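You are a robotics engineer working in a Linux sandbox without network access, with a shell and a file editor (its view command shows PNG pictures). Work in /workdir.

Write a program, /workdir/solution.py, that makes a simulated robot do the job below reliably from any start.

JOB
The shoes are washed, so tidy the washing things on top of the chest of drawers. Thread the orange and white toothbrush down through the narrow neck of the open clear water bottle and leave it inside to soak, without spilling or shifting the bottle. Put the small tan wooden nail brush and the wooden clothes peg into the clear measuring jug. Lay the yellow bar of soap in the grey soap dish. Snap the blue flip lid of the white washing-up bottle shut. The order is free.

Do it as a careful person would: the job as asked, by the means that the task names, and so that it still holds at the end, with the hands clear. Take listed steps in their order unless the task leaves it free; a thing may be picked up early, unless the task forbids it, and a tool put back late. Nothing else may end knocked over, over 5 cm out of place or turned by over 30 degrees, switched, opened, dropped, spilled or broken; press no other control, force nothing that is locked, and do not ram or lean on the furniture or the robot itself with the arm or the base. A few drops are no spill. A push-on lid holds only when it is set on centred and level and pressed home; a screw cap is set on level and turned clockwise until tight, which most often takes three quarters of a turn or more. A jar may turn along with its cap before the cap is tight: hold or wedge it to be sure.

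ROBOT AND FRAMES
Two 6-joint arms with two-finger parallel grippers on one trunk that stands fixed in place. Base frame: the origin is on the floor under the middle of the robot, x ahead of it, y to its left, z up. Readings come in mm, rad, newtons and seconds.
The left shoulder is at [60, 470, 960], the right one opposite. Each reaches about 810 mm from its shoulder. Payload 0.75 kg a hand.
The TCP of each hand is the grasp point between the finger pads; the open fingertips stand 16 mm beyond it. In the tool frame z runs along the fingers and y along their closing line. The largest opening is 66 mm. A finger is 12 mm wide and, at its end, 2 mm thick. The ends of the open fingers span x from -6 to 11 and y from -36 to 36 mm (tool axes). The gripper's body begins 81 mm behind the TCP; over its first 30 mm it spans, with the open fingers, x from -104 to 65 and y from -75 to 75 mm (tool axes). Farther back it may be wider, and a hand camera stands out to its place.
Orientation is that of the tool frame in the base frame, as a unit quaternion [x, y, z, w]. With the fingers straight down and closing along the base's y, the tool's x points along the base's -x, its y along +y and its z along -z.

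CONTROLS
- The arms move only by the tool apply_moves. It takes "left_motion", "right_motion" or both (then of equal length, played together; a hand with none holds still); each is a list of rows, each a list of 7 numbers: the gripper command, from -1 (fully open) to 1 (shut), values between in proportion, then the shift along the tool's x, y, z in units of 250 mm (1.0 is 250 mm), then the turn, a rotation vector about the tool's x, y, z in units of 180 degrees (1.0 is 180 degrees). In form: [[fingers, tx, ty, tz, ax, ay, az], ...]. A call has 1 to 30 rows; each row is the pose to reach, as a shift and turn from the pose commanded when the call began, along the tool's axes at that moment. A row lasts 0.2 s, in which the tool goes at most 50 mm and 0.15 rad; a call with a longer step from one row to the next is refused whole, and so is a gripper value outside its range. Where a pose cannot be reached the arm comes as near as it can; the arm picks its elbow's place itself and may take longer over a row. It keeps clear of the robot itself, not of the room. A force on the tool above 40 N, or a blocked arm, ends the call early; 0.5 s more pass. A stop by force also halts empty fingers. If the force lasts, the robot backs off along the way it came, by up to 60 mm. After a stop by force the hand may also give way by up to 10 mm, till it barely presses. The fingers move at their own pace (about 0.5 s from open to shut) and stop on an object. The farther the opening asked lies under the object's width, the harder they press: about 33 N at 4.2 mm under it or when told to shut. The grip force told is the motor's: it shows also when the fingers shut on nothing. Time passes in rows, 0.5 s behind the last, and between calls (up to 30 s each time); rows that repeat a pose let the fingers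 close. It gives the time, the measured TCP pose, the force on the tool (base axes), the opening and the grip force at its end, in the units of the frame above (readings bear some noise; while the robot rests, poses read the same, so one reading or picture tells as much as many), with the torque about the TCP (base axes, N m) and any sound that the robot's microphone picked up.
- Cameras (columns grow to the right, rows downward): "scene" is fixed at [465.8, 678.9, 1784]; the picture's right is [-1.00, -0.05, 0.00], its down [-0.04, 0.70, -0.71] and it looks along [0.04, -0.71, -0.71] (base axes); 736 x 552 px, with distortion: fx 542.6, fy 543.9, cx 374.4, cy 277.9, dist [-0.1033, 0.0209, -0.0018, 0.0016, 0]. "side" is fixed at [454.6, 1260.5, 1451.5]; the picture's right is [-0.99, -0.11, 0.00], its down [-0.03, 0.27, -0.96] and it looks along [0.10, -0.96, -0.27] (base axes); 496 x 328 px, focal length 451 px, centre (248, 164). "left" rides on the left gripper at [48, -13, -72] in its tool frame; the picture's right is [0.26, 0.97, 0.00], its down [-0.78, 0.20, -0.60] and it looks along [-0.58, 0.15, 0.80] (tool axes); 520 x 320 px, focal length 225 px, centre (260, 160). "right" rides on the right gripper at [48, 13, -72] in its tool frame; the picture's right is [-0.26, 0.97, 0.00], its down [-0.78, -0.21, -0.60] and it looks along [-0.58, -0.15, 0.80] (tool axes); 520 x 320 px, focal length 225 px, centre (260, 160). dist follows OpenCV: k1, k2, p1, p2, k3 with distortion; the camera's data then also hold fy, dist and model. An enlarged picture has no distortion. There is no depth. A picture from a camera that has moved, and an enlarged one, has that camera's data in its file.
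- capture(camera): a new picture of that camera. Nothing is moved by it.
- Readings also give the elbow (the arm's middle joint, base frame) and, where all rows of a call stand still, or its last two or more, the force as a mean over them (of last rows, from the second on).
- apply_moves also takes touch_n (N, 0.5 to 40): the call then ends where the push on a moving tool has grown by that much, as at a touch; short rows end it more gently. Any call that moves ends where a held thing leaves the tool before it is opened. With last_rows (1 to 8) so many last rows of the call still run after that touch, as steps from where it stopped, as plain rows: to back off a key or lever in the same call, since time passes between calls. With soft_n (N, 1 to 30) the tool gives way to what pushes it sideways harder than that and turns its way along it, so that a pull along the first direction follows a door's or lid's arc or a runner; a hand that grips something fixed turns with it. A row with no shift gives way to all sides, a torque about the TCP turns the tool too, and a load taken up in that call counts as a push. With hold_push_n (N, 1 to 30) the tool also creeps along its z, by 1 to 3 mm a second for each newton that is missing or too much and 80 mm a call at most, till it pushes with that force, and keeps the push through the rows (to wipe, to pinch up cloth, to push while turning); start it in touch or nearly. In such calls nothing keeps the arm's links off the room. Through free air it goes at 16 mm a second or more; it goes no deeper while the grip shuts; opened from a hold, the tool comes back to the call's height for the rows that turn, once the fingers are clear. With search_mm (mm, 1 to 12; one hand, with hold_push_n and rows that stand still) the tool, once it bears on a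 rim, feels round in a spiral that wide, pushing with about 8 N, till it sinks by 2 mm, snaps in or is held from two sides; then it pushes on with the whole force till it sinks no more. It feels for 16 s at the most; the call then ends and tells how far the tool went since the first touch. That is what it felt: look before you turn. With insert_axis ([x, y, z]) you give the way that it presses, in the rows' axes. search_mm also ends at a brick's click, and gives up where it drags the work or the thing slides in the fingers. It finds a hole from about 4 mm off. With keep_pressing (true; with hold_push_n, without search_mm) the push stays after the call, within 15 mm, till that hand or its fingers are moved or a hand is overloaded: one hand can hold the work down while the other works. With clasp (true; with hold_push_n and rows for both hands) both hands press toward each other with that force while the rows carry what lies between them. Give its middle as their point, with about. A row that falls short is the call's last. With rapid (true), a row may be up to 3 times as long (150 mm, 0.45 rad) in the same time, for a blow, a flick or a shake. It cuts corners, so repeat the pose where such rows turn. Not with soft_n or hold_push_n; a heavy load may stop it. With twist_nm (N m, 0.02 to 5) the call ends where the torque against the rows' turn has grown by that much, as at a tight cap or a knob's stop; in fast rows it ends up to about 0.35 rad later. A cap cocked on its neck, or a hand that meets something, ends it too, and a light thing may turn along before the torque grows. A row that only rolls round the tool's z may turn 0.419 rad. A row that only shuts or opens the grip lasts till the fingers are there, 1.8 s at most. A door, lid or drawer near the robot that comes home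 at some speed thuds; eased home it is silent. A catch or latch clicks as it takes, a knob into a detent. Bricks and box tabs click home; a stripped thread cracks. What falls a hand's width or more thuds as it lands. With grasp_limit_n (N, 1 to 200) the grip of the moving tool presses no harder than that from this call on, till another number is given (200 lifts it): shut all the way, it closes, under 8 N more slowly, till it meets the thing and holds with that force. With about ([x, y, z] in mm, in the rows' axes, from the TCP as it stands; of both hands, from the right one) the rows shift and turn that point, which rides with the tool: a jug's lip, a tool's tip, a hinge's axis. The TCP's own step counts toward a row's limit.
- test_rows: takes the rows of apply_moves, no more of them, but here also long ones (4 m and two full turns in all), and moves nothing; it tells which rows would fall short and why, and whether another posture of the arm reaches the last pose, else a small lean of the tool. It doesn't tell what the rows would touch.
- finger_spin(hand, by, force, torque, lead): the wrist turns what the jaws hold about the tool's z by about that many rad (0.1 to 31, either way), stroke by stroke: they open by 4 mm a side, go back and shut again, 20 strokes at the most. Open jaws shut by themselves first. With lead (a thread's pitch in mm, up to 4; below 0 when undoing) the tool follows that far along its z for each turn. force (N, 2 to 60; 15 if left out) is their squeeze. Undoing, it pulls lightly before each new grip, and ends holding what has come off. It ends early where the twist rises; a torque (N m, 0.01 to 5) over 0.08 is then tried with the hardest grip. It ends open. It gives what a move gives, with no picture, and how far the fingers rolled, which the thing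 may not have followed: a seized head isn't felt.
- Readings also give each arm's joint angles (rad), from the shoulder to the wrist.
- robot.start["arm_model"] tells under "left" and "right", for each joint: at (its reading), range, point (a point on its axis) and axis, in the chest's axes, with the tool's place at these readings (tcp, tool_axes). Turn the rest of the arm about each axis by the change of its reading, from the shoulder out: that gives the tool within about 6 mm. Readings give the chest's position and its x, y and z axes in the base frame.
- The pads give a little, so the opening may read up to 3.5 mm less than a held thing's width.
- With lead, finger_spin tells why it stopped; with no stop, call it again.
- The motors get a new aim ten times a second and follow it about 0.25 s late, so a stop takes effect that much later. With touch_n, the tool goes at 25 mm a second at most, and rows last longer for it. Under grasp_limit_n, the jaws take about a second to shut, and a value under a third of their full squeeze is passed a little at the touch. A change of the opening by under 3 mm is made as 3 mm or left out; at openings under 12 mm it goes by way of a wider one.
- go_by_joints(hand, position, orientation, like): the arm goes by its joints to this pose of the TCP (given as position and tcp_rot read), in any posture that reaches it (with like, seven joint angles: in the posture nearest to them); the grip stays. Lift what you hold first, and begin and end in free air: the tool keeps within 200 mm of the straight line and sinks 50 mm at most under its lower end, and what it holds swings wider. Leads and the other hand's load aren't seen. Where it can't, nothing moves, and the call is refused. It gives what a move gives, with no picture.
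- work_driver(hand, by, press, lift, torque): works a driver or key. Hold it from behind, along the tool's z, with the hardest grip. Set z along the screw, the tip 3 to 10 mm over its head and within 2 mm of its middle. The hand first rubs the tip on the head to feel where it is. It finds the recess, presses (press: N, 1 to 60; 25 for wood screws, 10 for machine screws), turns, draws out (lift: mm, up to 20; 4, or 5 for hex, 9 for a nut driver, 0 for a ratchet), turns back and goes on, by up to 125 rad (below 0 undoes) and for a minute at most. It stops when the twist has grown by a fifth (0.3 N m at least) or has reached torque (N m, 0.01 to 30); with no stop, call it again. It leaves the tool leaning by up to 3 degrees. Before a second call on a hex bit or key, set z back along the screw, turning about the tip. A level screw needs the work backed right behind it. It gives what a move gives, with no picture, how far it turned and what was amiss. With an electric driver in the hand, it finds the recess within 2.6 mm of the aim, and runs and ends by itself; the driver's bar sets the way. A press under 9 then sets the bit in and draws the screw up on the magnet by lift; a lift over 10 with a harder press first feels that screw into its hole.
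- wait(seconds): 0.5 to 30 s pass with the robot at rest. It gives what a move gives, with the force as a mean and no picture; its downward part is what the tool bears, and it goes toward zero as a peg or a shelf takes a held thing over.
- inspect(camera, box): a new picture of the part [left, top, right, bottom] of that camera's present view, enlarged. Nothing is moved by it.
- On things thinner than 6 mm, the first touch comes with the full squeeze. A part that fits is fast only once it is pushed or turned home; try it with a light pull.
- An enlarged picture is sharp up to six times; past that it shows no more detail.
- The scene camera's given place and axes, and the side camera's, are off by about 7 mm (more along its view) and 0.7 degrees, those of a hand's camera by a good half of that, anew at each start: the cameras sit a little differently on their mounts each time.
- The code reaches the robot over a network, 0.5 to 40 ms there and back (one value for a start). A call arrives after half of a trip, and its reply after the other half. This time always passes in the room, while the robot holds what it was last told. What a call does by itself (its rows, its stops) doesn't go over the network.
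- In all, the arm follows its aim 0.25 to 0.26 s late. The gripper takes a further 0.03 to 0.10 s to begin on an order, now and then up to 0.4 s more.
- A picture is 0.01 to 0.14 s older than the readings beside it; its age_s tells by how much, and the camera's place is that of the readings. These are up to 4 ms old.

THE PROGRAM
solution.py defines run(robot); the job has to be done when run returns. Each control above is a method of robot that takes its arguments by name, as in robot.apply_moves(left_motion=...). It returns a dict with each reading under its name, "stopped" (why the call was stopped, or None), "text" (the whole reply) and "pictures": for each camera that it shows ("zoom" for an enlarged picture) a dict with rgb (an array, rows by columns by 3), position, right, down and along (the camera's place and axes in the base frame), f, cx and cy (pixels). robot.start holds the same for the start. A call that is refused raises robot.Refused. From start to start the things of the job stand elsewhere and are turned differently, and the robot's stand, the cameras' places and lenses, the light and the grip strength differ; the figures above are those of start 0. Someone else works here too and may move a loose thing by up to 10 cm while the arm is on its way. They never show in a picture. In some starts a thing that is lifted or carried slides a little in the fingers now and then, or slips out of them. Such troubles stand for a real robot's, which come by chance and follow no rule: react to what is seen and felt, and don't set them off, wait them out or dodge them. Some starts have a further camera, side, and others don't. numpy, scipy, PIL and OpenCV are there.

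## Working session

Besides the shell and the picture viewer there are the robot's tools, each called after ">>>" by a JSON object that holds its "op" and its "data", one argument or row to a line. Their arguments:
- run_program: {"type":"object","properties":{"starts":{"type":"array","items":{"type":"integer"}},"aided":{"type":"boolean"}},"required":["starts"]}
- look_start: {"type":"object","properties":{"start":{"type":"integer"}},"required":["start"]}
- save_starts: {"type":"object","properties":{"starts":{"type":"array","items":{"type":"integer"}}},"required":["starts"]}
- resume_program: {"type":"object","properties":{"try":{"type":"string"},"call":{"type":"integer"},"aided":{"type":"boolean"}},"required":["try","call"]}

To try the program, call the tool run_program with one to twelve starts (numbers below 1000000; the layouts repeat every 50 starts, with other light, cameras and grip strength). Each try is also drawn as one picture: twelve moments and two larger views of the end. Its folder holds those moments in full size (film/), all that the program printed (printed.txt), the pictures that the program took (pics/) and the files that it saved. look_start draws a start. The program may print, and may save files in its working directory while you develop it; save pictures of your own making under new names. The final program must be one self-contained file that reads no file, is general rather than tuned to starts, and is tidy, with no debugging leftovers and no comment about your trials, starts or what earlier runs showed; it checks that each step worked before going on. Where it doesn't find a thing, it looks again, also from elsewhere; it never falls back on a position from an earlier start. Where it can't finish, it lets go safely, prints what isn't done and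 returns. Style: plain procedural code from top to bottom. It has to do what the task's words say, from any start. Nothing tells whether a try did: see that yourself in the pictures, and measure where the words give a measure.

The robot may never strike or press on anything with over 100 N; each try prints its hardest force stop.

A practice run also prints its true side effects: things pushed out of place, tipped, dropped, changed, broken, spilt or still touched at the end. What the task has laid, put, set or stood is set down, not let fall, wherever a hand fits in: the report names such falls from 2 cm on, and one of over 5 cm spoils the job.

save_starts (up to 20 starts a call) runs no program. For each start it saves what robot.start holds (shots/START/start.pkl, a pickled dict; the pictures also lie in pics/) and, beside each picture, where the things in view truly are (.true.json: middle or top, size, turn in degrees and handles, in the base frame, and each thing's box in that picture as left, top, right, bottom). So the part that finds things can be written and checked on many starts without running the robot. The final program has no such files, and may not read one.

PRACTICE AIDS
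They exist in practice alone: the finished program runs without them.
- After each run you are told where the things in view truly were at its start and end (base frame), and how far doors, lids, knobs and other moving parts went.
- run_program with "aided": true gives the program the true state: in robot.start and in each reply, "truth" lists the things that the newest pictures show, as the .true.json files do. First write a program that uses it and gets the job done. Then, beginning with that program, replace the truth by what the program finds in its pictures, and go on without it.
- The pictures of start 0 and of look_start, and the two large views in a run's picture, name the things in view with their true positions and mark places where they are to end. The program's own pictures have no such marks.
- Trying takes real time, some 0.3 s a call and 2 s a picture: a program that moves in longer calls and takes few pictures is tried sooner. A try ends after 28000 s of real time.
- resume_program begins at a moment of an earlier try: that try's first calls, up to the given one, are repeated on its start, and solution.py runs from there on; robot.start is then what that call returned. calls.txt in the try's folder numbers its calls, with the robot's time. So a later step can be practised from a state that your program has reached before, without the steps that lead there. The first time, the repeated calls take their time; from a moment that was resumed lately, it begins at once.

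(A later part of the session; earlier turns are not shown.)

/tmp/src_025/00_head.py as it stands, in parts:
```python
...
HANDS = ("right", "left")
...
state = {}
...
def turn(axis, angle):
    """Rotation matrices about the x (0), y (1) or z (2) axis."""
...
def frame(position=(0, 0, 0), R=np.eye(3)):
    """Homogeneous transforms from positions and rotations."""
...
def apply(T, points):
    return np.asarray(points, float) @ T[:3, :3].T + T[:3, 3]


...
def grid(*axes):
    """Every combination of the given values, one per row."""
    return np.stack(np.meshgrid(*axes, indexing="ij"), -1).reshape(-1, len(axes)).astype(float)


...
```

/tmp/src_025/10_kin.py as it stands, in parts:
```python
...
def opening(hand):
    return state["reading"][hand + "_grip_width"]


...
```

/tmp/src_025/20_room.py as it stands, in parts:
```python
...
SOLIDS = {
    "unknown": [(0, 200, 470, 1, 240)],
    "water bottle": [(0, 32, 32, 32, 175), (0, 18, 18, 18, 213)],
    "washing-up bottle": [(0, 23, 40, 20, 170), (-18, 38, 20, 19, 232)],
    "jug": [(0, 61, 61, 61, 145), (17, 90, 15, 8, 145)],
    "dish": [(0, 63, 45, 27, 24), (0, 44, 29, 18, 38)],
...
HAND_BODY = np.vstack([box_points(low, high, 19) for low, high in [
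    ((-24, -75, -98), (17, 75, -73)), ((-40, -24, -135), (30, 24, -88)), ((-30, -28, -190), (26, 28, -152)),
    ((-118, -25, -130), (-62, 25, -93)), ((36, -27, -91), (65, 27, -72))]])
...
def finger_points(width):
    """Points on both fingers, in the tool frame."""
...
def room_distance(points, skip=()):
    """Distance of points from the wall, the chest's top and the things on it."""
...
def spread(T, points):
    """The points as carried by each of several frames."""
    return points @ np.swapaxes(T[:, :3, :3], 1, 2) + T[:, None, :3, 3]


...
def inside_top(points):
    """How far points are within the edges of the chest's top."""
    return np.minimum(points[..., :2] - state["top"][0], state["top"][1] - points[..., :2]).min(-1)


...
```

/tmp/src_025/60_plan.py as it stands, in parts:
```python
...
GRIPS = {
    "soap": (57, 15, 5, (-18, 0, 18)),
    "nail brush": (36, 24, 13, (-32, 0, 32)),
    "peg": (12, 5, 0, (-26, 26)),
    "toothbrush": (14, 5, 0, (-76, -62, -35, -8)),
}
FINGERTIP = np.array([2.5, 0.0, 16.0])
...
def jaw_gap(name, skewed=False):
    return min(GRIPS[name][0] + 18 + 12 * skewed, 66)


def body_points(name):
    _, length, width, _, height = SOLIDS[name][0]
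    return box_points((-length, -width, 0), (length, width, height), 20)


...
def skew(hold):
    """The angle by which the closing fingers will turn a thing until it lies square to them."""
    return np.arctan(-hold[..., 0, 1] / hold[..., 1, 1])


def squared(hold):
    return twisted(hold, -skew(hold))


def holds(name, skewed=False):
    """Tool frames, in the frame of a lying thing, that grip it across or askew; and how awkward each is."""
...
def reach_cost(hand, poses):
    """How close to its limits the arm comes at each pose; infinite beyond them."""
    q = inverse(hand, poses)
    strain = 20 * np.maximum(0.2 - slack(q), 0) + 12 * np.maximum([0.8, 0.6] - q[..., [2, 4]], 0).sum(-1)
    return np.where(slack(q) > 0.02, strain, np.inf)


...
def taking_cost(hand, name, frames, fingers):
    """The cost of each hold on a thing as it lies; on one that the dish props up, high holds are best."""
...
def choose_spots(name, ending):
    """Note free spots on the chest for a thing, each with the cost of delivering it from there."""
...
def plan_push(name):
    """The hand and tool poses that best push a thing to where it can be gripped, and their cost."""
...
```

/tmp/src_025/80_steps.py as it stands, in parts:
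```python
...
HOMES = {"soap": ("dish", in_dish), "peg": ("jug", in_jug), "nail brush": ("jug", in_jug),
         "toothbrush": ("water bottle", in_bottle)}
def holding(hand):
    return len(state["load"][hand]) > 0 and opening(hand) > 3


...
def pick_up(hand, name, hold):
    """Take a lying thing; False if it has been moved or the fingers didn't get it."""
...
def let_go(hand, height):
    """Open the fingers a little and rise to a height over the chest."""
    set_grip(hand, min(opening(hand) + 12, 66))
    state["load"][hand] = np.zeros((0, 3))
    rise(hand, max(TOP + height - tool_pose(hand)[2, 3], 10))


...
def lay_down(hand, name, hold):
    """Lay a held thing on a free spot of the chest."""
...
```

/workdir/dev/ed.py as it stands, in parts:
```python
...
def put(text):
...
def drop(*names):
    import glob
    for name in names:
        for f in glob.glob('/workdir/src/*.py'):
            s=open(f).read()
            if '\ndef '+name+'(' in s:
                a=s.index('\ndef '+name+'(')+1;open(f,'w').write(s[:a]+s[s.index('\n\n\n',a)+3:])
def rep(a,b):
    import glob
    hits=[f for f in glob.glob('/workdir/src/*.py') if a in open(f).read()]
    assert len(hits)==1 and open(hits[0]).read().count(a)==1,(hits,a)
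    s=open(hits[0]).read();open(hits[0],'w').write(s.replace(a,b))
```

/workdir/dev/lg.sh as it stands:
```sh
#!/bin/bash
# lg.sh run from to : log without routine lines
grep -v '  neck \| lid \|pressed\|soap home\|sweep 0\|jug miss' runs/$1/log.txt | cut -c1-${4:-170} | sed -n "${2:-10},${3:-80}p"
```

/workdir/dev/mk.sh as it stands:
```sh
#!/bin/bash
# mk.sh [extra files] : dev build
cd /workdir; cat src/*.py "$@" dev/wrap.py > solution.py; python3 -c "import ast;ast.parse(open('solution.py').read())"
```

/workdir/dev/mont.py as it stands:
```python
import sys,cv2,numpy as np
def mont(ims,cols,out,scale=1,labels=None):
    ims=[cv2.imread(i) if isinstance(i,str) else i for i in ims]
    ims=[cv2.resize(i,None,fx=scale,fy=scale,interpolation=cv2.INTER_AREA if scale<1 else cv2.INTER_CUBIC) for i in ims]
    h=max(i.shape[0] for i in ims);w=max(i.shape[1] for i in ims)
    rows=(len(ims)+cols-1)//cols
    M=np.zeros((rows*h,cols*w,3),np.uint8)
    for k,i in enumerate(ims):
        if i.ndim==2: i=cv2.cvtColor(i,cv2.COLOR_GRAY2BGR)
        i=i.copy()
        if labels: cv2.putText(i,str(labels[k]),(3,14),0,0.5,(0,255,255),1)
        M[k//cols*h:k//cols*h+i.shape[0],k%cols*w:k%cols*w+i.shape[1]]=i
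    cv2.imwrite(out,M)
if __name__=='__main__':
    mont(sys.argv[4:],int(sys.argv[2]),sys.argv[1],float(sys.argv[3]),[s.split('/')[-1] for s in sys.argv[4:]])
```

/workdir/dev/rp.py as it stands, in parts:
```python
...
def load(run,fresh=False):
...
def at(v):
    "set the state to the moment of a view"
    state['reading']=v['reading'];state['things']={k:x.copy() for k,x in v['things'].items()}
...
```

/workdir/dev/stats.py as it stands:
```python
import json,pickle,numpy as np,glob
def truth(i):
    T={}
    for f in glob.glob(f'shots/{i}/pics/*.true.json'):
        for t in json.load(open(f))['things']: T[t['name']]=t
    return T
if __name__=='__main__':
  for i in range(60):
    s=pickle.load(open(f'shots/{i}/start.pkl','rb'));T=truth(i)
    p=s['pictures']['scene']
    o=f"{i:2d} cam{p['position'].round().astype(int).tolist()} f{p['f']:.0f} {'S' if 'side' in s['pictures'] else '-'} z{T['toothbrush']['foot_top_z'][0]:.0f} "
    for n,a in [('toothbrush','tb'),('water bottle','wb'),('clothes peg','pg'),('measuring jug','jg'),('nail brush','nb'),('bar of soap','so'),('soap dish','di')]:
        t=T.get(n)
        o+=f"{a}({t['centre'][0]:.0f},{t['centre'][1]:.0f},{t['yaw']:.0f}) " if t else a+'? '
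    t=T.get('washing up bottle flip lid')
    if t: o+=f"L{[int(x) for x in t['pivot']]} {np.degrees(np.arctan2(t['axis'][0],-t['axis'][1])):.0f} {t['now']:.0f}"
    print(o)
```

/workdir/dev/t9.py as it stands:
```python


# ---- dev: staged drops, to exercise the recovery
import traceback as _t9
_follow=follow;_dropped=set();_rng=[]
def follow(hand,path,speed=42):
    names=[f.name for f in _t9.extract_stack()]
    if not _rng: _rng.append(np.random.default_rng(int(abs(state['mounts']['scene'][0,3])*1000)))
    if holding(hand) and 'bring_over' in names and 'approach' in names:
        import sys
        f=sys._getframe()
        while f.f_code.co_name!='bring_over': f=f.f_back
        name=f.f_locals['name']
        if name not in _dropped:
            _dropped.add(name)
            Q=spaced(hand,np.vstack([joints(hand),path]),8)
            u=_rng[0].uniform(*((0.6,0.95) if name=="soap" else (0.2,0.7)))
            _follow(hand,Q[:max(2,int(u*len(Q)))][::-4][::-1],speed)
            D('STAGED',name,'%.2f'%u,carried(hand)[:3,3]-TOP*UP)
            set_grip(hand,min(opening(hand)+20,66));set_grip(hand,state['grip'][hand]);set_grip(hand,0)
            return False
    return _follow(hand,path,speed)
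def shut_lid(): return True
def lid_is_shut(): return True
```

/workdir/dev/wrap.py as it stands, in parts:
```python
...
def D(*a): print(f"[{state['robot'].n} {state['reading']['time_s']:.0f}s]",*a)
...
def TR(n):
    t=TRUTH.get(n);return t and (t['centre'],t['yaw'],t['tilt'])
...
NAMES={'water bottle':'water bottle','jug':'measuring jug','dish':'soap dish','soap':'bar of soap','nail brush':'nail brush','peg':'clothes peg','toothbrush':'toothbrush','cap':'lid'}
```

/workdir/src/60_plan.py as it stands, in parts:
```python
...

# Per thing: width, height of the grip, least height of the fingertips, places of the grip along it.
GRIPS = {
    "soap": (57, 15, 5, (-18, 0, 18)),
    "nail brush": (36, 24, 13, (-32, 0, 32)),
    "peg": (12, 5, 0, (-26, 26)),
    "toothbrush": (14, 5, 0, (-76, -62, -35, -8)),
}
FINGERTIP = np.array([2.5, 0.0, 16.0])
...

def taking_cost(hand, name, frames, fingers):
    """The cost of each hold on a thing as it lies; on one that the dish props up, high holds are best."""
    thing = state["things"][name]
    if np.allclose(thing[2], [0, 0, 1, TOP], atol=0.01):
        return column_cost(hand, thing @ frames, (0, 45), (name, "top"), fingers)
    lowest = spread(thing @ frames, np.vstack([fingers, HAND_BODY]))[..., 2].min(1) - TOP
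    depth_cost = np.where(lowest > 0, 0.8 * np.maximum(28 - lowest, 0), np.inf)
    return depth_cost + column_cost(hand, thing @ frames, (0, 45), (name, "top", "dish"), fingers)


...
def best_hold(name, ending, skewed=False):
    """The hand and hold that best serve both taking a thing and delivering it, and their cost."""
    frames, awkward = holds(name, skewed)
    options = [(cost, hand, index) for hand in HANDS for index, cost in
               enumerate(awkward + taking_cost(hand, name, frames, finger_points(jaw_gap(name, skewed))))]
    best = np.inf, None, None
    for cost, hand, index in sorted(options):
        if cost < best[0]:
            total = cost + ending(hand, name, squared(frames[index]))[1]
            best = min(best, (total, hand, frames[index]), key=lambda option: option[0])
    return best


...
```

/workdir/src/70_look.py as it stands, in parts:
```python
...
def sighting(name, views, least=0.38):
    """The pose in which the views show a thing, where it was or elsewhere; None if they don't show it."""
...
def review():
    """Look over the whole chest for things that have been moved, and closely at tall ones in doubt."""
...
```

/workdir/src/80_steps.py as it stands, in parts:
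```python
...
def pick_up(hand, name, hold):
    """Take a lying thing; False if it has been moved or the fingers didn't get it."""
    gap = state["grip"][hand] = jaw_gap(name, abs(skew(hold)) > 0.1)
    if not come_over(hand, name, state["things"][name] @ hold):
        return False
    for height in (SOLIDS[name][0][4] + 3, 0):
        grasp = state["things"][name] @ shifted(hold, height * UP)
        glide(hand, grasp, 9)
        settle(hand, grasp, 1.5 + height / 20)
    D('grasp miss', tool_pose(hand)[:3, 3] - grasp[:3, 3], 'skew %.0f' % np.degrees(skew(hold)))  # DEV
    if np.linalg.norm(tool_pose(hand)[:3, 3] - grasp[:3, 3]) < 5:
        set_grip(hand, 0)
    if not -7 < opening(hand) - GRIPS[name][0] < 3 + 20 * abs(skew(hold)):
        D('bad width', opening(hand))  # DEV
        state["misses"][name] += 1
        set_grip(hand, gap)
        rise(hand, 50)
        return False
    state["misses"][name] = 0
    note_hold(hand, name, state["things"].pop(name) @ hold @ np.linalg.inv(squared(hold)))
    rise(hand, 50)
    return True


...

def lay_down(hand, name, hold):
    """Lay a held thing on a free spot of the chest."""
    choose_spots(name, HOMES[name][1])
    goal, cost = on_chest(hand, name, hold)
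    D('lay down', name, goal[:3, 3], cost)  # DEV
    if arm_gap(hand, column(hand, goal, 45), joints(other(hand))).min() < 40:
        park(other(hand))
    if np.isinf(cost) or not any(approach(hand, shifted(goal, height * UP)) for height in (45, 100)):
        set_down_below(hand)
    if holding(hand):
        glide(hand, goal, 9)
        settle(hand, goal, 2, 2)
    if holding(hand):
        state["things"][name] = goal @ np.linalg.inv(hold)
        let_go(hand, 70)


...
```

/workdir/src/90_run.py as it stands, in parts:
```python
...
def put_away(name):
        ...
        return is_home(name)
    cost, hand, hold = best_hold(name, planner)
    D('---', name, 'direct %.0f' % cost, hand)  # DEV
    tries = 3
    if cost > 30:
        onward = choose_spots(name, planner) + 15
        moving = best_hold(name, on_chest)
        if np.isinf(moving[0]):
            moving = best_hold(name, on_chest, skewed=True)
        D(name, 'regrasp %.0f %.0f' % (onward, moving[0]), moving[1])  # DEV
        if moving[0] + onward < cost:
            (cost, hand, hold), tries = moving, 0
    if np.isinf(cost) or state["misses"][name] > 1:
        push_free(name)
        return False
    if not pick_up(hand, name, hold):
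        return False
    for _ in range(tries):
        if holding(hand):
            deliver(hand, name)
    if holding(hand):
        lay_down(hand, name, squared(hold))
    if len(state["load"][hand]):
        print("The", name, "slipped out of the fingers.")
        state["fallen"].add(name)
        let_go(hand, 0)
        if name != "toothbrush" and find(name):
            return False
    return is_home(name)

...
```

```bash
cd /workdir; cat > /tmp/e.py <<'E'
import sys;sys.path.insert(0,'dev')
from ed import *
rep('''    frames, awkward = holds(name, skewed)
    options = [''','''    frames, awkward = holds(name, skewed)
    if skewed:
        turned = spread(state["things"][name] @ frames @ np.linalg.inv(squared(frames)), body_points(name))
        awkward[room_distance(turned, (name, "top")).min(1) < -4] = np.inf
    options = [''')
E
python3 /tmp/e.py; cat > /tmp/a.py <<'E'
import sys;sys.path.insert(0,'dev')
from rp import *
import rp;rp.D=lambda *a:None
rng=np.random.default_rng(int(sys.argv[1]))
from collections import Counter
C=Counter()
t0=time.time()
for run in sys.argv[2:]:
    V=load(run);v=[v for v in V if len(v['things'])>=9][0]
    for name in ('peg','nail brush','toothbrush'):
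        n=0
        while n<7:
            at(v);th=state['things']
            for k in GRIPS: th.pop(k)
            home=th[HOMES[name][0]][:3,3]
            P=frame(home+np.r_[rng.normal(0,70,2)-[50,0],0],turn(2,rng.uniform(0,6.3)))
            pts=apply(P,body_points(name))
            if room_distance(pts,('top',)).min()<0 or inside_top(pts).min()<0: continue
            n+=1;th[name]=P
            def ok(sk):
                fr,aw=holds(name,sk)
                if sk:
                    turned=spread(P@fr@np.linalg.inv(squared(fr)),body_points(name));aw[room_distance(turned,(name,'top')).min(1)<-4]=np.inf
                fr=fr[np.isfinite(aw)]
                return any(np.isfinite(taking_cost(h,name,fr,finger_points(jaw_gap(name,sk)))).any() for h in HANDS)
            if ok(False): C[name,'plain']+=1
            else:
                s=ok(True);p=plan_push(name)[0]
                C[name,('skew' if s else '')+('push' if p<85 else 'weak' if p<999 else '')]+=1
    if time.time()-t0>450: break
print(sorted(C.items()),time.time()-t0)
E
python3 /tmp/a.py 1 020_start220 020_start222 020_start223 020_start224 020_start225 020_start227 025_start36 025_start38 & python3 /tmp/a.py 2 020_start228 020_start229 020_start230 020_start231 020_start232 020_start234 025_start43 025_start45; wait
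```

```text
[(('nail brush', ''), 5), (('nail brush', 'plain'), 49), (('nail brush', 'push'), 1), (('nail brush', 'skewpush'), 1), (('peg', ''), 8), (('peg', 'plain'), 44), (('peg', 'push'), 2), (('peg', 'skewpush'), 2), (('toothbrush', ''), 3), (('toothbrush', 'plain'), 51), (('toothbrush', 'push'), 1), (('toothbrush', 'skewweak'), 1)] 95.10514616966248
[(('nail brush', ''), 8), (('nail brush', 'plain'), 45), (('nail brush', 'push'), 2), (('nail brush', 'skew'), 1), (('peg', ''), 4), (('peg', 'plain'), 47), (('peg', 'skew'), 2), (('peg', 'skewpush'), 3), (('toothbrush', ''), 2), (('toothbrush', 'plain'), 46), (('toothbrush', 'push'), 1), (('toothbrush', 'skew'), 3), (('toothbrush', 'skewpush'), 3), (('toothbrush', 'skewweak'), 1)] 107.23574376106262
```

```bash
cd /workdir; cat > /tmp/a.py <<'E'
import sys;sys.path.insert(0,'dev')
from rp import *
import rp;rp.D=lambda *a:None
rng=np.random.default_rng(int(sys.argv[1]))
from collections import Counter
C=Counter()
def holds2(name,places,pitches,tilts):
    width, height, tips, _ = GRIPS[name]
    along, pitch, tilt, flip = grid(places, pitches, tilts, (0, np.pi)).T
    R = turn(0, np.radians(tilt)) @ turn(1, np.pi - np.radians(pitch)) @ turn(2, flip)
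    corner = 5 * np.abs(R[:, 2, 0]) + (width / 2 + 1) * np.abs(R[:, 2, 1])
    depth = np.minimum((height - tips - corner) / -R[:, 2, 2], 12)
    pinch = np.c_[np.full_like(depth, 2.5), 0 * depth, 16 - depth]
    frames = frame(np.c_[along, 0 * along, np.full_like(along, height)], R) @ frame(-pinch)
    return frames[(spread(frames, HAND_BODY)[..., 2].min(1) > 9)]
for run in sys.argv[2:]:
    V=load(run);v=[v for v in V if len(v['things'])>=9][0]
    for name in ('peg','nail brush','toothbrush'):
        n=0
        while n<9:
            at(v);th=state['things']
            for k in GRIPS: th.pop(k)
            home=th[HOMES[name][0]][:3,3]
            P=frame(home+np.r_[rng.normal(0,70,2)-[50,0],0],turn(2,rng.uniform(0,6.3)))
            pts=apply(P,body_points(name))
            if room_distance(pts,('top',)).min()<0 or inside_top(pts).min()<0: continue
            n+=1;th[name]=P
            def ok(fr,gap=None): return any(np.isfinite(taking_cost(h,name,fr,finger_points(gap or jaw_gap(name)))).any() for h in HANDS)
            pl=GRIPS[name][3];L=SOLIDS[name][0][1]
            if ok(holds(name)[0]): C['plain']+=1;continue
            more=np.linspace(-L+4,L-4,5 if name!='toothbrush' else 9)
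            r=(ok(holds2(name,more,range(-50,51,10),(-14,-7,0,7,14))),ok(holds2(name,pl,range(-50,51,10),(-28,-21,21,28))),ok(holds(name)[0],GRIPS[name][0]+8),ok(holds2(name,more,range(-50,51,10),range(-28,29,7))),
               any(np.isfinite(reach_cost(h,P@holds(name)[0])).any() for h in HANDS))
            print(run,name,P[:2,3],'%.0f'%np.degrees(np.arctan2(P[1,0],P[0,0])),'home',home[:2],'room %.0f'%room_distance(pts,('top',name)).min(),[int(x) for x in r])
print(C)
E
python3 /tmp/a.py 1 020_start220 020_start222 020_start223 020_start224 020_start225 020_start227 >/tmp/o1 & python3 /tmp/a.py 2 020_start228 020_start229 020_start230 020_start231 020_start232 020_start234 >/tmp/o2; wait; cat /tmp/o1 /tmp/o2 | cut -c10-
```

```text
222 peg [643.3 138.4] 172 home [607.5  71.1] room 14 [0, 0, 0, 0, 1]
222 nail brush [593.8  -8.9] -14 home [607.5  71.1] room 10 [0, 1, 0, 1, 1]
222 nail brush [532.6  93.8] 56 home [607.5  71.1] room 5 [1, 1, 0, 1, 1]
222 toothbrush [ 649.  -243.9] 122 home [ 697.  -240.1] room 3 [1, 0, 0, 1, 1]
222 toothbrush [ 599.8 -337.5] -127 home [ 697.  -240.1] room 11 [1, 1, 0, 1, 1]
223 nail brush [561.4 117.4] 104 home [666.2 130.3] room 34 [1, 1, 0, 1, 1]
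225 peg [571.3  39. ] 102 home [630.8  87.8] room 11 [0, 0, 0, 0, 1]
225 nail brush [661.4 -18.1] 45 home [630.8  87.8] room 18 [0, 0, 0, 0, 1]
225 nail brush [658.4 -38.3] -175 home [630.8  87.8] room 0 [0, 0, 0, 0, 1]
227 peg [577.2 219. ] 81 home [582.7 307.5] room 1 [0, 0, 0, 0, 1]
227 peg [593.8 374.3] -22 home [582.7 307.5] room 4 [0, 0, 0, 0, 1]
227 peg [686.4 374.1] -20 home [582.7 307.5] room 21 [0, 1, 0, 1, 1]
227 nail brush [573.8 222.4] 153 home [582.7 307.5] room 9 [0, 0, 0, 0, 1]
227 toothbrush [619.2  79.4] -164 home [607.6 121.9] room 4 [1, 0, 0, 1, 1]
'plain': 148})
228 peg [613.3 112. ] 125 home [654.4 174.5] room 12 [0, 0, 0, 0, 1]
228 peg [599.   86.7] 82 home [654.4 174.5] room 18 [0, 0, 0, 0, 1]
228 nail brush [585.  126.2] -77 home [654.4 174.5] room 7 [0, 0, 0, 0, 1]
228 nail brush [607.6 122.3] 139 home [654.4 174.5] room 0 [0, 0, 0, 0, 1]
228 nail brush [681.2  76.8] 31 home [654.4 174.5] room 10 [0, 0, 0, 0, 0]
228 toothbrush [630.4  -0.5] 98 home [573.6 -52.4] room 23 [0, 0, 0, 1, 0]
229 peg [670.2 209. ] -3 home [624.8 300.1] room 31 [0, 0, 0, 0, 1]
229 toothbrush [620.7  51.8] -164 home [654.6 127.4] room 0 [1, 1, 0, 1, 0]
230 nail brush [570.2  49.7] -67 home [644.5 128.8] room 10 [0, 1, 0, 1, 1]
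230 toothbrush [ 693.6 -239.2] -89 home [ 631.6 -280.2] room 0 [0, 0, 0, 0, 0]
231 peg [705.7  77.7] 90 home [674.6 181.8] room 21 [0, 0, 0, 0, 0]
231 peg [676.5  51.6] 37 home [674.6 181.8] room 33 [0, 0, 0, 0, 0]
231 peg [679.4 261. ] -163 home [674.6 181.8] room 17 [0, 0, 0, 0, 1]
231 nail brush [657.7 102.5] -14 home [674.6 181.8] room 11 [0, 0, 0, 0, 1]
231 nail brush [710.9  83.3] -92 home [674.6 181.8] room 1 [0, 0, 0, 0, 0]
231 toothbrush [ 552.  -141.8] -155 home [ 554.5 -195.7] room 10 [1, 1, 0, 1, 1]
232 peg [666.7 131.1] 163 home [528.4 114.1] room 42 [0, 0, 0, 0, 1]
232 nail brush [587.9  64.6] 29 home [528.4 114.1] room 2 [0, 0, 0, 0, 1]
232 nail brush [696.2  56.9] 77 home [528.4 114.1] room 20 [0, 0, 0, 0, 0]
232 nail brush [620.2  62.2] 149 home [528.4 114.1] room 0 [0, 0, 0, 0, 1]
232 nail brush [440.1 149.3] -140 home [528.4 114.1] room 0 [1, 1, 0, 1, 1]
232 toothbrush [ 641.4 -215.7] 107 home [ 711.8 -238.2] room 21 [1, 1, 0, 1, 1]
234 peg [550.4  59.9] -2 home [564.6 262.6] room 17 [1, 1, 0, 1, 1]
'plain': 139})
```

```bash
cd /workdir; cat > /tmp/e.py <<'E'
import sys;sys.path.insert(0,'dev')
from ed import *
drop('twisted','skew','squared')
rep('''# Per thing: width, height of the grip, least height of the fingertips, places of the grip along it.
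GRIPS = {
    "soap": (57, 15, 5, (-18, 0, 18)),
    "nail brush": (36, 24, 13, (-32, 0, 32)),
    "peg": (12, 5, 0, (-26, 26)),
    "toothbrush": (14, 5, 0, (-76, -62, -35, -8)),
}''','''# Per thing: width, height of the grip, least height of the fingertips, good and makeshift places of the grip along it.
GRIPS = {
    "soap": (57, 15, 5, (-18, 0, 18), ()),
    "nail brush": (36, 24, 13, (-32, 0, 32), (-39, -16, 16, 39)),
    "peg": (12, 5, 0, (-26, 26), (-32, 0, 32)),
    "toothbrush": (14, 5, 0, (-76, -62, -35, -8), (-85, 8, 70, 85)),
}''')
put('''
def jaw_gap(name):
    return min(GRIPS[name][0] + 18, 66)


def holds(name, makeshift=False):
    """Tool frames, in the frame of a lying thing, that grip it across; and how awkward each is."""
    width, height, tips, places, more_places = GRIPS[name]
    places, tilts = (places + more_places, range(-28, 29, 7)) if makeshift else (places, range(-14, 15, 7))
    along, pitch, tilt, flip = grid(places, range(-50, 51, 10), tilts, (0, np.pi)).T
    R = turn(0, np.radians(tilt)) @ turn(1, np.pi - np.radians(pitch)) @ turn(2, flip)
    corner = 5 * np.abs(R[:, 2, 0]) + (width / 2 + 1) * np.abs(R[:, 2, 1])
    depth = np.minimum((height - tips * (np.abs(tilt) < 15) - corner) / -R[:, 2, 2], 12)
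    pinch = np.c_[np.full_like(depth, 2.5), 0 * depth, 16 - depth]
    frames = frame(np.c_[along, 0 * along, np.full_like(along, height)], R) @ frame(-pinch)
    possible = (spread(frames, HAND_BODY)[..., 2].min(1) > 9) & (depth > -1)
    awkward = (tilt / 3.5) ** 2 + (pitch / 25) ** 2 + (name == "soap") * np.abs(along) / 4
    return frames[possible], awkward[possible]


def best_hold(name, ending, makeshift=False):
    """The hand and hold that best serve both taking a thing and delivering it, and their cost."""
    frames, awkward = holds(name, makeshift)
    options = [(cost, hand, index) for hand in HANDS for index, cost in enumerate(awkward + taking_cost(hand, name, frames))]
    best = np.inf, None, None
    for cost, hand, index in sorted(options):
        if cost < best[0]:
            total = cost + ending(hand, name, frames[index])[1]
            best = min(best, (total, hand, frames[index]), key=lambda option: option[0])
    return best
''')
rep('def taking_cost(hand, name, frames, fingers):','def taking_cost(hand, name, frames):')
rep('''    thing = state["things"][name]
    if np.allclose''','''    thing, fingers = state["things"][name], finger_points(jaw_gap(name))
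    if np.allclose''')
rep('jaw_gap(name, abs(skew(hold)) > 0.1)','jaw_gap(name)')
rep(""", 'skew %.0f' % np.degrees(skew(hold)))""",""", 'tilt %.0f' % np.degrees(np.arcsin(hold[2, 1])), 'at %.0f' % apply(hold, FINGERTIP)[0])""")
rep('< 3 + 20 * abs(skew(hold)):','< 3 + 12 * abs(hold[2, 1]):')
rep('state["things"].pop(name) @ hold @ np.linalg.inv(squared(hold)))','state["things"].pop(name))')
rep('skewed=True','makeshift=True')
rep('lay_down(hand, name, squared(hold))','lay_down(hand, name, hold)')
E
python3 /tmp/e.py; grep -n 'skew\|squared\|twisted' src/*; cat > /tmp/a.py <<'E'
import sys;sys.path.insert(0,'dev')
from rp import *
for name in GRIPS:
    width, height, tips, places, _ = GRIPS[name]
    print(name)
    for tilt in (0,7,14,21,28):
        pitch=np.arange(0,51,10)
        R = turn(0, np.radians(tilt)) @ turn(1, np.pi - np.radians(pitch))
        corner = 5 * np.abs(R[:, 2, 0]) + (width / 2 + 1) * np.abs(R[:, 2, 1])
        depth = np.minimum((height - tips*(tilt<15) - corner) / -R[:, 2, 2], 12)
        print(tilt,depth,'open tip z',(height+depth*R[:,2,2]-5*np.abs(R[:,2,0])-(jaw_gap(name)/2+2)*np.abs(R[:,2,1])))
E
python3 /tmp/a.py
```

```text
soap
0 [10.   9.3  8.8  8.7  8.9  9.6] open tip z [5. 5. 5. 5. 5. 5.]
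7 [6.5 5.7 5.  4.6 4.2 4.1] open tip z [4.3 4.3 4.3 4.3 4.3 4.3]
14 [ 3.   2.1  1.3  0.5 -0.3 -1.4] open tip z [3.7 3.7 3.7 3.7 3.7 3.7]
21 [4.7 3.9 3.2 2.6 2.  1.4] open tip z [-2. -2. -2. -2. -2. -2.]
28 [ 1.3  0.4 -0.4 -1.4 -2.5 -3.9] open tip z [-2.6 -2.6 -2.6 -2.6 -2.6 -2.6]
nail brush
0 [11.  10.3  9.9  9.8 10.2 11.2] open tip z [13. 13. 13. 13. 13. 13.]
7 [8.7 8.  7.5 7.2 7.2 7.7] open tip z [11.8 11.8 11.8 11.8 11.8 11.8]
14 [6.6 5.8 5.2 4.7 4.4 4.3] open tip z [10.6 10.6 10.6 10.6 10.6 10.6]
21 [12. 12. 12. 12. 12. 12.] open tip z [2.4 1.8 1.5 1.6 2.  2.8]
28 [12. 12. 12. 12. 12. 12.] open tip z [-0.2 -0.8 -1.1 -1.  -0.6  0.2]
peg
0 [5.  4.2 3.5 2.9 2.3 1.8] open tip z [ 0. -0.  0.  0.  0.  0.]
7 [4.2 3.4 2.6 1.9 1.3 0.5] open tip z [-1.2 -1.2 -1.2 -1.2 -1.2 -1.2]
14 [ 3.4  2.6  1.8  1.   0.3 -0.7] open tip z [-2.4 -2.4 -2.4 -2.4 -2.4 -2.4]
21 [ 2.7  1.8  1.   0.2 -0.7 -1.8] open tip z [-3.6 -3.6 -3.6 -3.6 -3.6 -3.6]
28 [ 1.9  1.1  0.2 -0.6 -1.7 -2.9] open tip z [-4.7 -4.7 -4.7 -4.7 -4.7 -4.7]
toothbrush
0 [5.  4.2 3.5 2.9 2.3 1.8] open tip z [ 0. -0.  0.  0.  0.  0.]
7 [4.1 3.2 2.5 1.8 1.1 0.4] open tip z [-1.2 -1.2 -1.2 -1.2 -1.2 -1.2]
14 [ 3.2  2.3  1.5  0.8 -0.1 -1. ] open tip z [-2.4 -2.4 -2.4 -2.4 -2.4 -2.4]
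21 [ 2.3  1.4  0.6 -0.2 -1.2 -2.4] open tip z [-3.6 -3.6 -3.6 -3.6 -3.6 -3.6]
28 [ 1.4  0.5 -0.3 -1.3 -2.4 -3.8] open tip z [-4.7 -4.7 -4.7 -4.7 -4.7 -4.7]
```

```bash
cd /workdir; cat > /tmp/e.py <<'E'
import sys;sys.path.insert(0,'dev')
from ed import *
rep('''    depth = np.minimum((height - tips * (np.abs(tilt) < 15) - corner) / -R[:, 2, 2], 12)''','''    slight = np.abs(tilt) < 15
    depth = np.minimum((height - np.where(slight, tips, 6) - corner) / -R[:, 2, 2], 12)''')
rep('& (depth > -1)','& (slight | (depth > 7))')
E
python3 /tmp/e.py; cat > dev/t10.py <<'E'
# ---- dev: force one makeshift regrasp of each thing first
_best_hold=best_hold;_holds=holds;_forced=set();_only=[None]
def holds(name,makeshift=False):
    f,a=_holds(name,makeshift)
    if makeshift and _only[0]:
        k=_only[0](f);f,a=f[k],a[k]
    return f,a
_put_away=put_away
def put_away(name):
    if name not in _forced and name!='soap':
        _forced.add(name);review()
        r=np.random.default_rng(int(abs(state['mounts']['scene'][0,3])*1000)+len(name))
        at_=lambda f:(f@[2.5,0,12,1])[:,0]
        p=r.choice(GRIPS[name][4]);t=r.choice([21,28])
        _only[0]=(lambda f:(np.abs(np.abs(np.degrees(np.arcsin(f[:,2,1])))-t)<2)&(np.abs(at_(f)-p)<7)) if name=='nail brush' else (lambda f:np.abs(at_(f)-p)<3)
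        choose_spots(name,HOMES[name][1]);cost,hand,hold=best_hold(name,on_chest,True);_only[0]=None
        D('FORCED',name,p,t,cost,hand)
        if hand and pick_up(hand,name,hold):
            D('picked',holding(hand),opening(hand))
            if holding(hand): lay_down(hand,name,hold)
            if len(state['load'][hand]):
                D('SLIPPED');state['fallen'].add(name);let_go(hand,0)
            D('laid',state['things'].get(name,np.eye(4))[:2,3]);review();D('true',TR(NAMES[name]))
    return _put_away(name)
E
dev/mk.sh dev/t9.py dev/t10.py; python3 /tmp/a.py | head -3
```

```text
soap
0 [10.   9.3  8.8  8.7  8.9  9.6] open tip z [5. 5. 5. 5. 5. 5.]
7 [6.5 5.7 5.  4.6 4.2 4.1] open tip z [4.3 4.3 4.3 4.3 4.3 4.3]
```

```bash
cd /workdir; cat > /tmp/a.py <<'E'
import sys;sys.path.insert(0,'dev')
from rp import *
V=load('025_start48')
for a,b in ((240,261),(291,310)):
    W=[v for v in V if a<=v['n']<=b]
    at(W[-1]);print(list(state['things']),len(W))
    t=time.time();print(sighting('peg',W,0.25) is not None,time.time()-t)
for run in ('020_start220','020_start227','020_start231','025_start49'):
    V=load(run);state['fallen']=set();state.setdefault('misses',{})
    k=[i for i,v in enumerate(V) if len(v['things'])>=9][0]
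    W=V[k:k+6];at(W[-1])
    print(run,[(n,'%.1f'%np.linalg.norm((sighting(n,W,0.1)-state['things'][n])[:2,3])) for n in GRIPS],{v['camera'] for v in W})
E
python3 /tmp/a.py
```

```text
['nail brush', 'toothbrush', 'dish', 'jug', 'water bottle', 'washing-up bottle', 'cap', 'soap'] 10
sight peg [628.9 -11.3   0. ] 138 plain 0 support 2.06 10
True 0.8032152652740479
['toothbrush', 'dish', 'jug', 'water bottle', 'washing-up bottle', 'cap', 'soap'] 10
sight peg [628.7 -11.3   0. ] 139 plain 0 support 1.98 10
True 0.7531650066375732
020_start220 [('soap', '0.8'), ('nail brush', '0.5'), ('peg', '0.4'), ('toothbrush', '0.4')] {'scene'}
sight soap [ 375.3 -165.2    0. ] 38 plain 0 support 1.52 6
sight nail brush [435.7 144.3   0. ] 178 plain 0 support 2.00 6
sight peg [385.  361.2   0. ] 168 plain 0 support 0.94 6
sight toothbrush [441.9  65.1   0. ] 159 plain 0 support 1.76 6
020_start227 [('soap', '0.5'), ('nail brush', '0.3'), ('peg', '0.3'), ('toothbrush', '0.2')] {'right', 'scene'}
020_start231 [('soap', '1.0'), ('nail brush', '0.7'), ('peg', '0.2'), ('toothbrush', '0.5')] {'scene'}
025_start49 [('soap', '1.4'), ('nail brush', '0.1'), ('peg', '0.5'), ('toothbrush', '0.5')] {'scene'}
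```

>>> {"op": "run_program", "data": {
  "starts": [48,49,39,41,42,44],
  "aided": true
}}

```text
start 48: the program ran to its end; ended at 957 s after 517 calls; force stops 0; side effects: none; picture: runs/026_start48/film.png
truly, at the start (base frame, mm): toothbrush middle [488.0, 52.0, 868.0], turned -109.0 degrees; water bottle middle [592.0, -34.0, 966.0], turned 125.0 degrees; clothes peg middle [463.0, 260.0, 865.0], turned 157.0 degrees; measuring jug middle [665.0, 193.0, 932.0], turned 80.0 degrees; nail brush middle [346.0, 81.0, 877.0], turned 60.0 degrees; washing up bottle flip lid middle [600.0, -300.0, 1074.0], turned to 150.0 degrees (shut 0.0, open 150.0); bar of soap middle [386.0, -298.0, 875.0], turned -79.0 degrees; soap dish middle [513.0, -307.0, 872.0], turned 68.0 degrees; washing up bottle middle [640.0, -300.0, 963.0], turned 90.0 degrees; light switch rocker middle [736.0, -480.0, 1243.0], turned to 7.0 degrees (shut -7.0, open 7.0)
truly, at the end (base frame, mm): toothbrush middle [589.0, -35.0, 959.0], turned -156.0 degrees; water bottle middle [592.0, -34.0, 966.0], turned 125.0 degrees; clothes peg middle [681.0, 195.0, 870.0], turned 132.0 degrees; measuring jug middle [664.0, 193.0, 932.0], turned 79.0 degrees; nail brush middle [661.0, 163.0, 908.0], turned 14.0 degrees; washing up bottle flip lid middle [600.0, -300.0, 1074.0], turned to 150.0 degrees (shut 0.0, open 150.0); bar of soap middle [514.0, -307.0, 884.0], turned 68.0 degrees; soap dish middle [513.0, -307.0, 872.0], turned 68.0 degrees
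truly, parts that move: washing up bottle flip lid turns from 0 (shut) to 150 (open) degrees: 150 at the start, 150 to 150 on the way, 150 at the end; light switch rocker turns from -7 (shut) to 7 (open) degrees: 7 at the start, 7 to 7 on the way, 7 at the end; top chest drawer slides from 0 (shut) to 313 (open) mm: 0 at the start, 0 to 0 on the way, 0 at the end; second chest drawer slides from 0 (shut) to 313 (open) mm: 0 at the start, 0 to 0 on the way, 0 at the end
All done.
 real 2008s cpu 238s

start 49: the program ran to its end; ended at 1310 s after 875 calls; force stops 0; side effects: none; picture: runs/026_start49/film.png
truly, at the start (base frame, mm): toothbrush middle [428.0, -39.0, 868.0], turned -63.0 degrees; water bottle middle [546.0, 15.0, 966.0], turned -16.0 degrees; clothes peg middle [402.0, 251.0, 865.0], turned -92.0 degrees; measuring jug middle [679.0, 161.0, 932.0], turned -100.0 degrees; nail brush middle [369.0, 128.0, 877.0], turned 60.0 degrees; washing up bottle flip lid middle [600.0, -300.0, 1074.0], turned to 150.0 degrees (shut 0.0, open 150.0); bar of soap middle [380.0, -180.0, 875.0], turned -180.0 degrees; soap dish middle [445.0, -284.0, 872.0], turned -17.0 degrees; washing up bottle middle [640.0, -300.0, 963.0], turned 90.0 degrees; light switch rocker middle [736.0, -480.0, 1243.0], turned to 7.0 degrees (shut -7.0, open 7.0)
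truly, at the end (base frame, mm): toothbrush middle [544.0, 21.0, 958.0], turned -162.0 degrees; water bottle middle [547.0, 15.0, 966.0], turned -16.0 degrees; clothes peg middle [718.0, 192.0, 900.0], turned 86.0 degrees; measuring jug middle [682.0, 162.0, 932.0], turned -100.0 degrees; nail brush middle [674.0, 165.0, 908.0], turned 1.0 degrees; washing up bottle flip lid middle [600.0, -300.0, 1074.0], turned to 150.0 degrees (shut 0.0, open 150.0); bar of soap middle [446.0, -283.0, 884.0], turned 163.0 degrees; soap dish middle [445.0, -284.0, 872.0], turned -17.0 degrees; washing up bottle middle [640.0, -300.0, 963.0], turned 90.0 degrees
truly, parts that move: washing up bottle flip lid turns from 0 (shut) to 150 (open) degrees: 150 at the start, 150 to 150 on the way, 150 at the end; light switch rocker turns from -7 (shut) to 7 (open) degrees: 7 at the start, 7 to 7 on the way, 7 at the end; top chest drawer slides from 0 (shut) to 313 (open) mm: 0 at the start, 0 to 0 on the way, 0 at the end; second chest drawer slides from 0 (shut) to 313 (open) mm: 0 at the start, 0 to 0 on the way, 0 at the end
All done.
 real 2767s cpu 341s

start 39: the program ran to its end; ended at 1074 s after 537 calls; force stops 0; side effects: none; picture: runs/026_start39/film.png
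truly, at the start (base frame, mm): toothbrush middle [517.0, -137.0, 868.0], turned 0.0 degrees; water bottle middle [674.0, -253.0, 966.0], turned 156.0 degrees; clothes peg middle [414.0, 111.0, 865.0], turned 83.0 degrees; measuring jug middle [607.0, 81.0, 932.0], turned -109.0 degrees; nail brush middle [346.0, -96.0, 877.0], turned 104.0 degrees; washing up bottle flip lid middle [600.0, -400.0, 1074.0], turned to 150.0 degrees (shut 0.0, open 150.0); bar of soap middle [393.0, -321.0, 875.0], turned -76.0 degrees; soap dish middle [519.0, -367.0, 872.0], turned 50.0 degrees; washing up bottle middle [640.0, -400.0, 963.0], turned 90.0 degrees
truly, at the end (base frame, mm): toothbrush middle [668.0, -253.0, 959.0], turned 179.0 degrees; water bottle middle [674.0, -253.0, 966.0], turned 156.0 degrees; clothes peg middle [602.0, 81.0, 869.0], turned 145.0 degrees; measuring jug middle [608.0, 81.0, 932.0], turned -109.0 degrees; nail brush middle [612.0, 116.0, 909.0], turned 140.0 degrees; washing up bottle flip lid middle [600.0, -400.0, 1074.0], turned to 150.0 degrees (shut 0.0, open 150.0); bar of soap middle [522.0, -368.0, 884.0], turned -130.0 degrees; soap dish middle [519.0, -367.0, 872.0], turned 50.0 degrees; washing up bottle middle [640.0, -400.0, 963.0], turned 90.0 degrees
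truly, parts that move: washing up bottle flip lid turns from 0 (shut) to 150 (open) degrees: 150 at the start, 150 to 150 on the way, 150 at the end; light switch rocker turns from -7 (shut) to 7 (open) degrees: 7 at the start, 7 to 7 on the way, 7 at the end; top chest drawer slides from 0 (shut) to 313 (open) mm: 0 at the start, 0 to 0 on the way, 0 at the end; second chest drawer slides from 0 (shut) to 313 (open) mm: 0 at the start, 0 to 0 on the way, 0 at the end
All done.
 real 2095s cpu 270s

start 41: the program ran to its end; ended at 1182 s after 764 calls; force stops 0; side effects: none; picture: runs/026_start41/film.png
truly, at the start (base frame, mm): toothbrush middle [480.0, 79.0, 868.0], turned 102.0 degrees; water bottle middle [550.0, -93.0, 966.0], turned 103.0 degrees; clothes peg middle [562.0, 113.0, 865.0], turned -112.0 degrees; measuring jug middle [669.0, 188.0, 932.0], turned 91.0 degrees; nail brush middle [365.0, 19.0, 877.0], turned 28.0 degrees; washing up bottle flip lid middle [600.0, -300.0, 1074.0], turned to 150.0 degrees (shut 0.0, open 150.0); bar of soap middle [384.0, -316.0, 875.0], turned 63.0 degrees; soap dish middle [526.0, -220.0, 872.0], turned -31.0 degrees; washing up bottle middle [640.0, -300.0, 963.0], turned 90.0 degrees; light switch rocker middle [736.0, -480.0, 1243.0], turned to 7.0 degrees (shut -7.0, open 7.0)
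truly, at the end (base frame, mm): toothbrush middle [547.0, -94.0, 959.0], turned -180.0 degrees; water bottle middle [550.0, -94.0, 966.0], turned 103.0 degrees; clothes peg middle [678.0, 180.0, 869.0], turned -60.0 degrees; measuring jug middle [669.0, 188.0, 932.0], turned 91.0 degrees; nail brush middle [651.0, 185.0, 911.0], turned 79.0 degrees; washing up bottle flip lid middle [600.0, -300.0, 1074.0], turned to 150.0 degrees (shut 0.0, open 150.0); bar of soap middle [536.0, -221.0, 884.0], turned 144.0 degrees; soap dish middle [533.0, -219.0, 872.0], turned -31.0 degrees
truly, parts that move: washing up bottle flip lid turns from 0 (shut) to 150 (open) degrees: 150 at the start, 150 to 150 on the way, 150 at the end; light switch rocker turns from -7 (shut) to 7 (open) degrees: 7 at the start, 7 to 7 on the way, 7 at the end; top chest drawer slides from 0 (shut) to 313 (open) mm: 0 at the start, 0 to 0 on the way, 0 at the end; second chest drawer slides from 0 (shut) to 313 (open) mm: 0 at the start, 0 to 0 on the way, 0 at the end
All done.
 real 2689s cpu 343s

start 42: the program ran to its end; ended at 1252 s after 596 calls; force stops 3, the hardest at 40 N; side effects: none; picture: runs/026_start42/film.png
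truly, at the start (base frame, mm): toothbrush middle [560.0, -100.0, 868.0], turned 128.0 degrees; water bottle middle [714.0, -220.0, 966.0], turned 28.0 degrees; clothes peg middle [560.0, 207.0, 865.0], turned -123.0 degrees; measuring jug middle [716.0, 131.0, 932.0], turned -83.0 degrees; nail brush middle [480.0, 122.0, 877.0], turned 5.0 degrees; washing up bottle flip lid middle [650.0, -350.0, 1074.0], turned to 150.0 degrees (shut 0.0, open 150.0); bar of soap middle [548.0, -228.0, 875.0], turned -179.0 degrees; soap dish middle [536.0, -390.0, 872.0], turned -59.0 degrees
truly, at the end (base frame, mm): toothbrush middle [670.0, -224.0, 868.0], turned 112.0 degrees; water bottle middle [714.0, -220.0, 966.0], turned 28.0 degrees; clothes peg middle [713.0, 168.0, 869.0], turned -171.0 degrees; measuring jug middle [716.0, 133.0, 932.0], turned -83.0 degrees; nail brush middle [710.0, 146.0, 889.0], turned 114.0 degrees; washing up bottle flip lid middle [650.0, -350.0, 1074.0], turned to 150.0 degrees (shut 0.0, open 150.0); bar of soap middle [536.0, -390.0, 884.0], turned 123.0 degrees; soap dish middle [538.0, -388.0, 872.0], turned -60.0 degrees
truly, parts that move: washing up bottle flip lid turns from 0 (shut) to 150 (open) degrees: 150 at the start, 150 to 150 on the way, 150 at the end; light switch rocker turns from -7 (shut) to 7 (open) degrees: 7 at the start, 7 to 7 on the way, 7 at the end; top chest drawer slides from 0 (shut) to 313 (open) mm: 0 at the start, 0 to 0 on the way, 0 at the end; second chest drawer slides from 0 (shut) to 313 (open) mm: 0 at the start, 0 to 0 on the way, 0 at the end
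Not done: toothbrush
 real 2528s cpu 387s

start 44: the program ran to its end; ended at 754 s after 377 calls; force stops 0; side effects: none; picture: runs/026_start44/film.png
truly, at the start (base frame, mm): toothbrush middle [508.0, 161.0, 868.0], turned 103.0 degrees; water bottle middle [618.0, -45.0, 966.0], turned 93.0 degrees; clothes peg middle [390.0, 379.0, 865.0], turned -151.0 degrees; measuring jug middle [681.0, 196.0, 932.0], turned -95.0 degrees; nail brush middle [358.0, 143.0, 877.0], turned 3.0 degrees; washing up bottle flip lid middle [600.0, -200.0, 1074.0], turned to 150.0 degrees (shut 0.0, open 150.0); bar of soap middle [349.0, -23.0, 875.0], turned 74.0 degrees; soap dish middle [444.0, -242.0, 872.0], turned 114.0 degrees
truly, at the end (base frame, mm): toothbrush middle [644.0, 98.0, 868.0], turned -141.0 degrees; water bottle middle [618.0, -45.0, 966.0], turned 93.0 degrees; clothes peg middle [674.0, 211.0, 869.0], turned -14.0 degrees; measuring jug middle [683.0, 198.0, 932.0], turned -95.0 degrees; nail brush middle [690.0, 237.0, 913.0], turned -126.0 degrees; washing up bottle flip lid middle [600.0, -200.0, 1074.0], turned to 150.0 degrees (shut 0.0, open 150.0); bar of soap middle [442.0, -244.0, 884.0], turned 115.0 degrees; soap dish middle [442.0, -244.0, 872.0], turned 117.0 degrees
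truly, parts that move: washing up bottle flip lid turns from 0 (shut) to 150 (open) degrees: 150 at the start, 150 to 150 on the way, 150 at the end; light switch rocker turns from -7 (shut) to 7 (open) degrees: 7 at the start, 7 to 7 on the way, 7 at the end; top chest drawer slides from 0 (shut) to 313 (open) mm: 0 at the start, 0 to 0 on the way, 0 at the end; second chest drawer slides from 0 (shut) to 313 (open) mm: 0 at the start, 0 to 0 on the way, 0 at the end
All done.
 real 1561s cpu 204s
```

```bash
cd /workdir; dev/lg.sh 026_start44 10 200 170 | tail -14; for s in 39 41 42 44 48 49; do echo == $s; grep -A7 FORCED runs/026_start$s/log.txt | grep 'FORCED\|miss\|picked\|SLIP\|laid\|true\|bad' | sed 's/^\[[^]]*\] //' | tr '\n' '|' | sed 's/FORCED/\n/g' | cut -c1-200; echo; done
```

```text
[341 694s] laid [441. -11.]
[346 699s] true ([440.0, -7.0, 868.0], 91.0, 0)
[350 699s] --- toothbrush direct 8 right
[355 717s] sight toothbrush [439.   -8.9   0. ] 93 plain 0 support 0.90 2
[357 724s] grasp miss [-0.8  0.4  0.2] tilt 0 at -76
[359 726s] bring toothbrush cost 8 [ 607.3  -53.7 1090.9]
[360 732s] STAGED toothbrush 0.59 [555.6 -23.3 340. ]
   # 361 apply_moves {'heard': 'thud, thud'}
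The toothbrush slipped out of the fingers.
[368 746s] filling water bottle 1.0 1.0
[375 752s] filling jug 45.8 1.0
[376 752s] filling jug 45.7 1.0
[377 752s] filling water bottle 1.1 1.0
All done.
== 39

 peg 0 21 0.0 left|grasp miss [-0.4  0.2  0.2] tilt 0 at 0|picked True 11.0|laid [406. 104.]|true ([404.0, 108.0, 865.0], 75.0, 0)|
 nail brush -16 28 64.08190103232023 right|grasp miss [-0.2 -0.8 -1. ] tilt 28 at -16|picked True 37.3|laid [441. -36.]|true ([446.0, -28.0, 877.0], -26.0, 0)|
 toothbrush 8 28 0.16000000000000003 right|grasp miss [-0.4  0.7  1. ] tilt 0 at 9|picked True 9.9|laid [ 476. -106.]|true ([475.0, -102.0, 868.0], 121.0, 0)|

== 41

 peg -32 28 17.755663628120786 left|grasp miss [0.3 0.1 2.3] tilt 14 at -32|picked True 11.0|laid [405. 211.]|true ([405.0, 206.0, 865.0], -120.0, 0)|
 nail brush -39 28 64.0 right|grasp miss [-0.9  0.3 -0.1] tilt 28 at -39|picked True 35.7|laid [ 405. -104.]|true ([407.0, -107.0, 877.0], -81.0, 0)|
 toothbrush -85 28 1.44 left|grasp miss [0.8 0.  0.4] tilt 0 at -86|picked True 12.2|laid [405.  71.]|true ([405.0, 68.0, 868.0], 89.0, 0)|

== 42

 peg 0 21 3.190068213928485 left|grasp miss [-0.2  0.2  0. ] tilt 0 at 1|picked True 11.0|laid [421. -14.]|true ([419.0, -18.0, 865.0], 91.0, 0)|
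 nail brush 39 21 36.0 left|grasp miss [ 0.  -0.6 -0.1] tilt 21 at 39|picked True 36.4|laid [491. 161.]|true ([492.0, 157.0, 877.0], 28.0, 0)|
 toothbrush 85 21 2.7331307447356195 left|grasp miss [ 0.4 -0.1  1. ] tilt -0 at 84|picked True 11.6|laid [456. -84.]|true ([455.0, -89.0, 868.0], 90.0, 0)|

== 44

 peg -32 28 0.0 left|grasp miss [-1.4 -0.2  0.1] tilt 0 at 25|
 nail brush 39 21 36.0 left|grasp miss [ 0.4 -0.  -0.5] tilt -21 at 39|picked True 36.7|laid [441. 304.]|true ([438.0, 309.0, 877.0], -151.0, 0)|
 toothbrush 85 21 0.0 left|grasp miss [-0.3 -0.8  0.2] tilt 0 at 85|picked True 11.9|laid [441. -11.]|true ([440.0, -7.0, 868.0], 91.0, 0)|

== 48

 peg 0 21 0.0 left|grasp miss [ 0.9  0.3 -0. ] tilt 0 at 25|
 nail brush 39 21 36.0 left|grasp miss [-0.6 -1.3  0.3] tilt -21 at 39|picked True 36.2|laid [480. 203.]|true ([476.0, 208.0, 877.0], 30.0, 0)|
 toothbrush 85 21 0.475681484503787 right|grasp miss [ 0.3 -0.1  0. ] tilt 0 at 84|picked True 11.6|laid [ 410. -182.]|

== 49

 peg 32 21 0.0 left|grasp miss [-0.2  0.  -0.4] tilt 0 at 32|picked True 11.3|laid [509. 140.]|true ([511.0, 138.0, 865.0], -60.0, 0)|
 nail brush 16 21 36.0 left|grasp miss [ 0.6 -1.2  0.7] tilt -21 at 16|picked True 36.2|laid [474. 210.]|true ([477.0, 208.0, 877.0], 15.0, 0)|
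 toothbrush 70 21 0.0 right|grasp miss [0.3 0.6 0.4] tilt 0 at 70|picked True 11.9|laid [404. -35.]|true ([406.0, -39.0, 868.0], -90.0, 0)|
```

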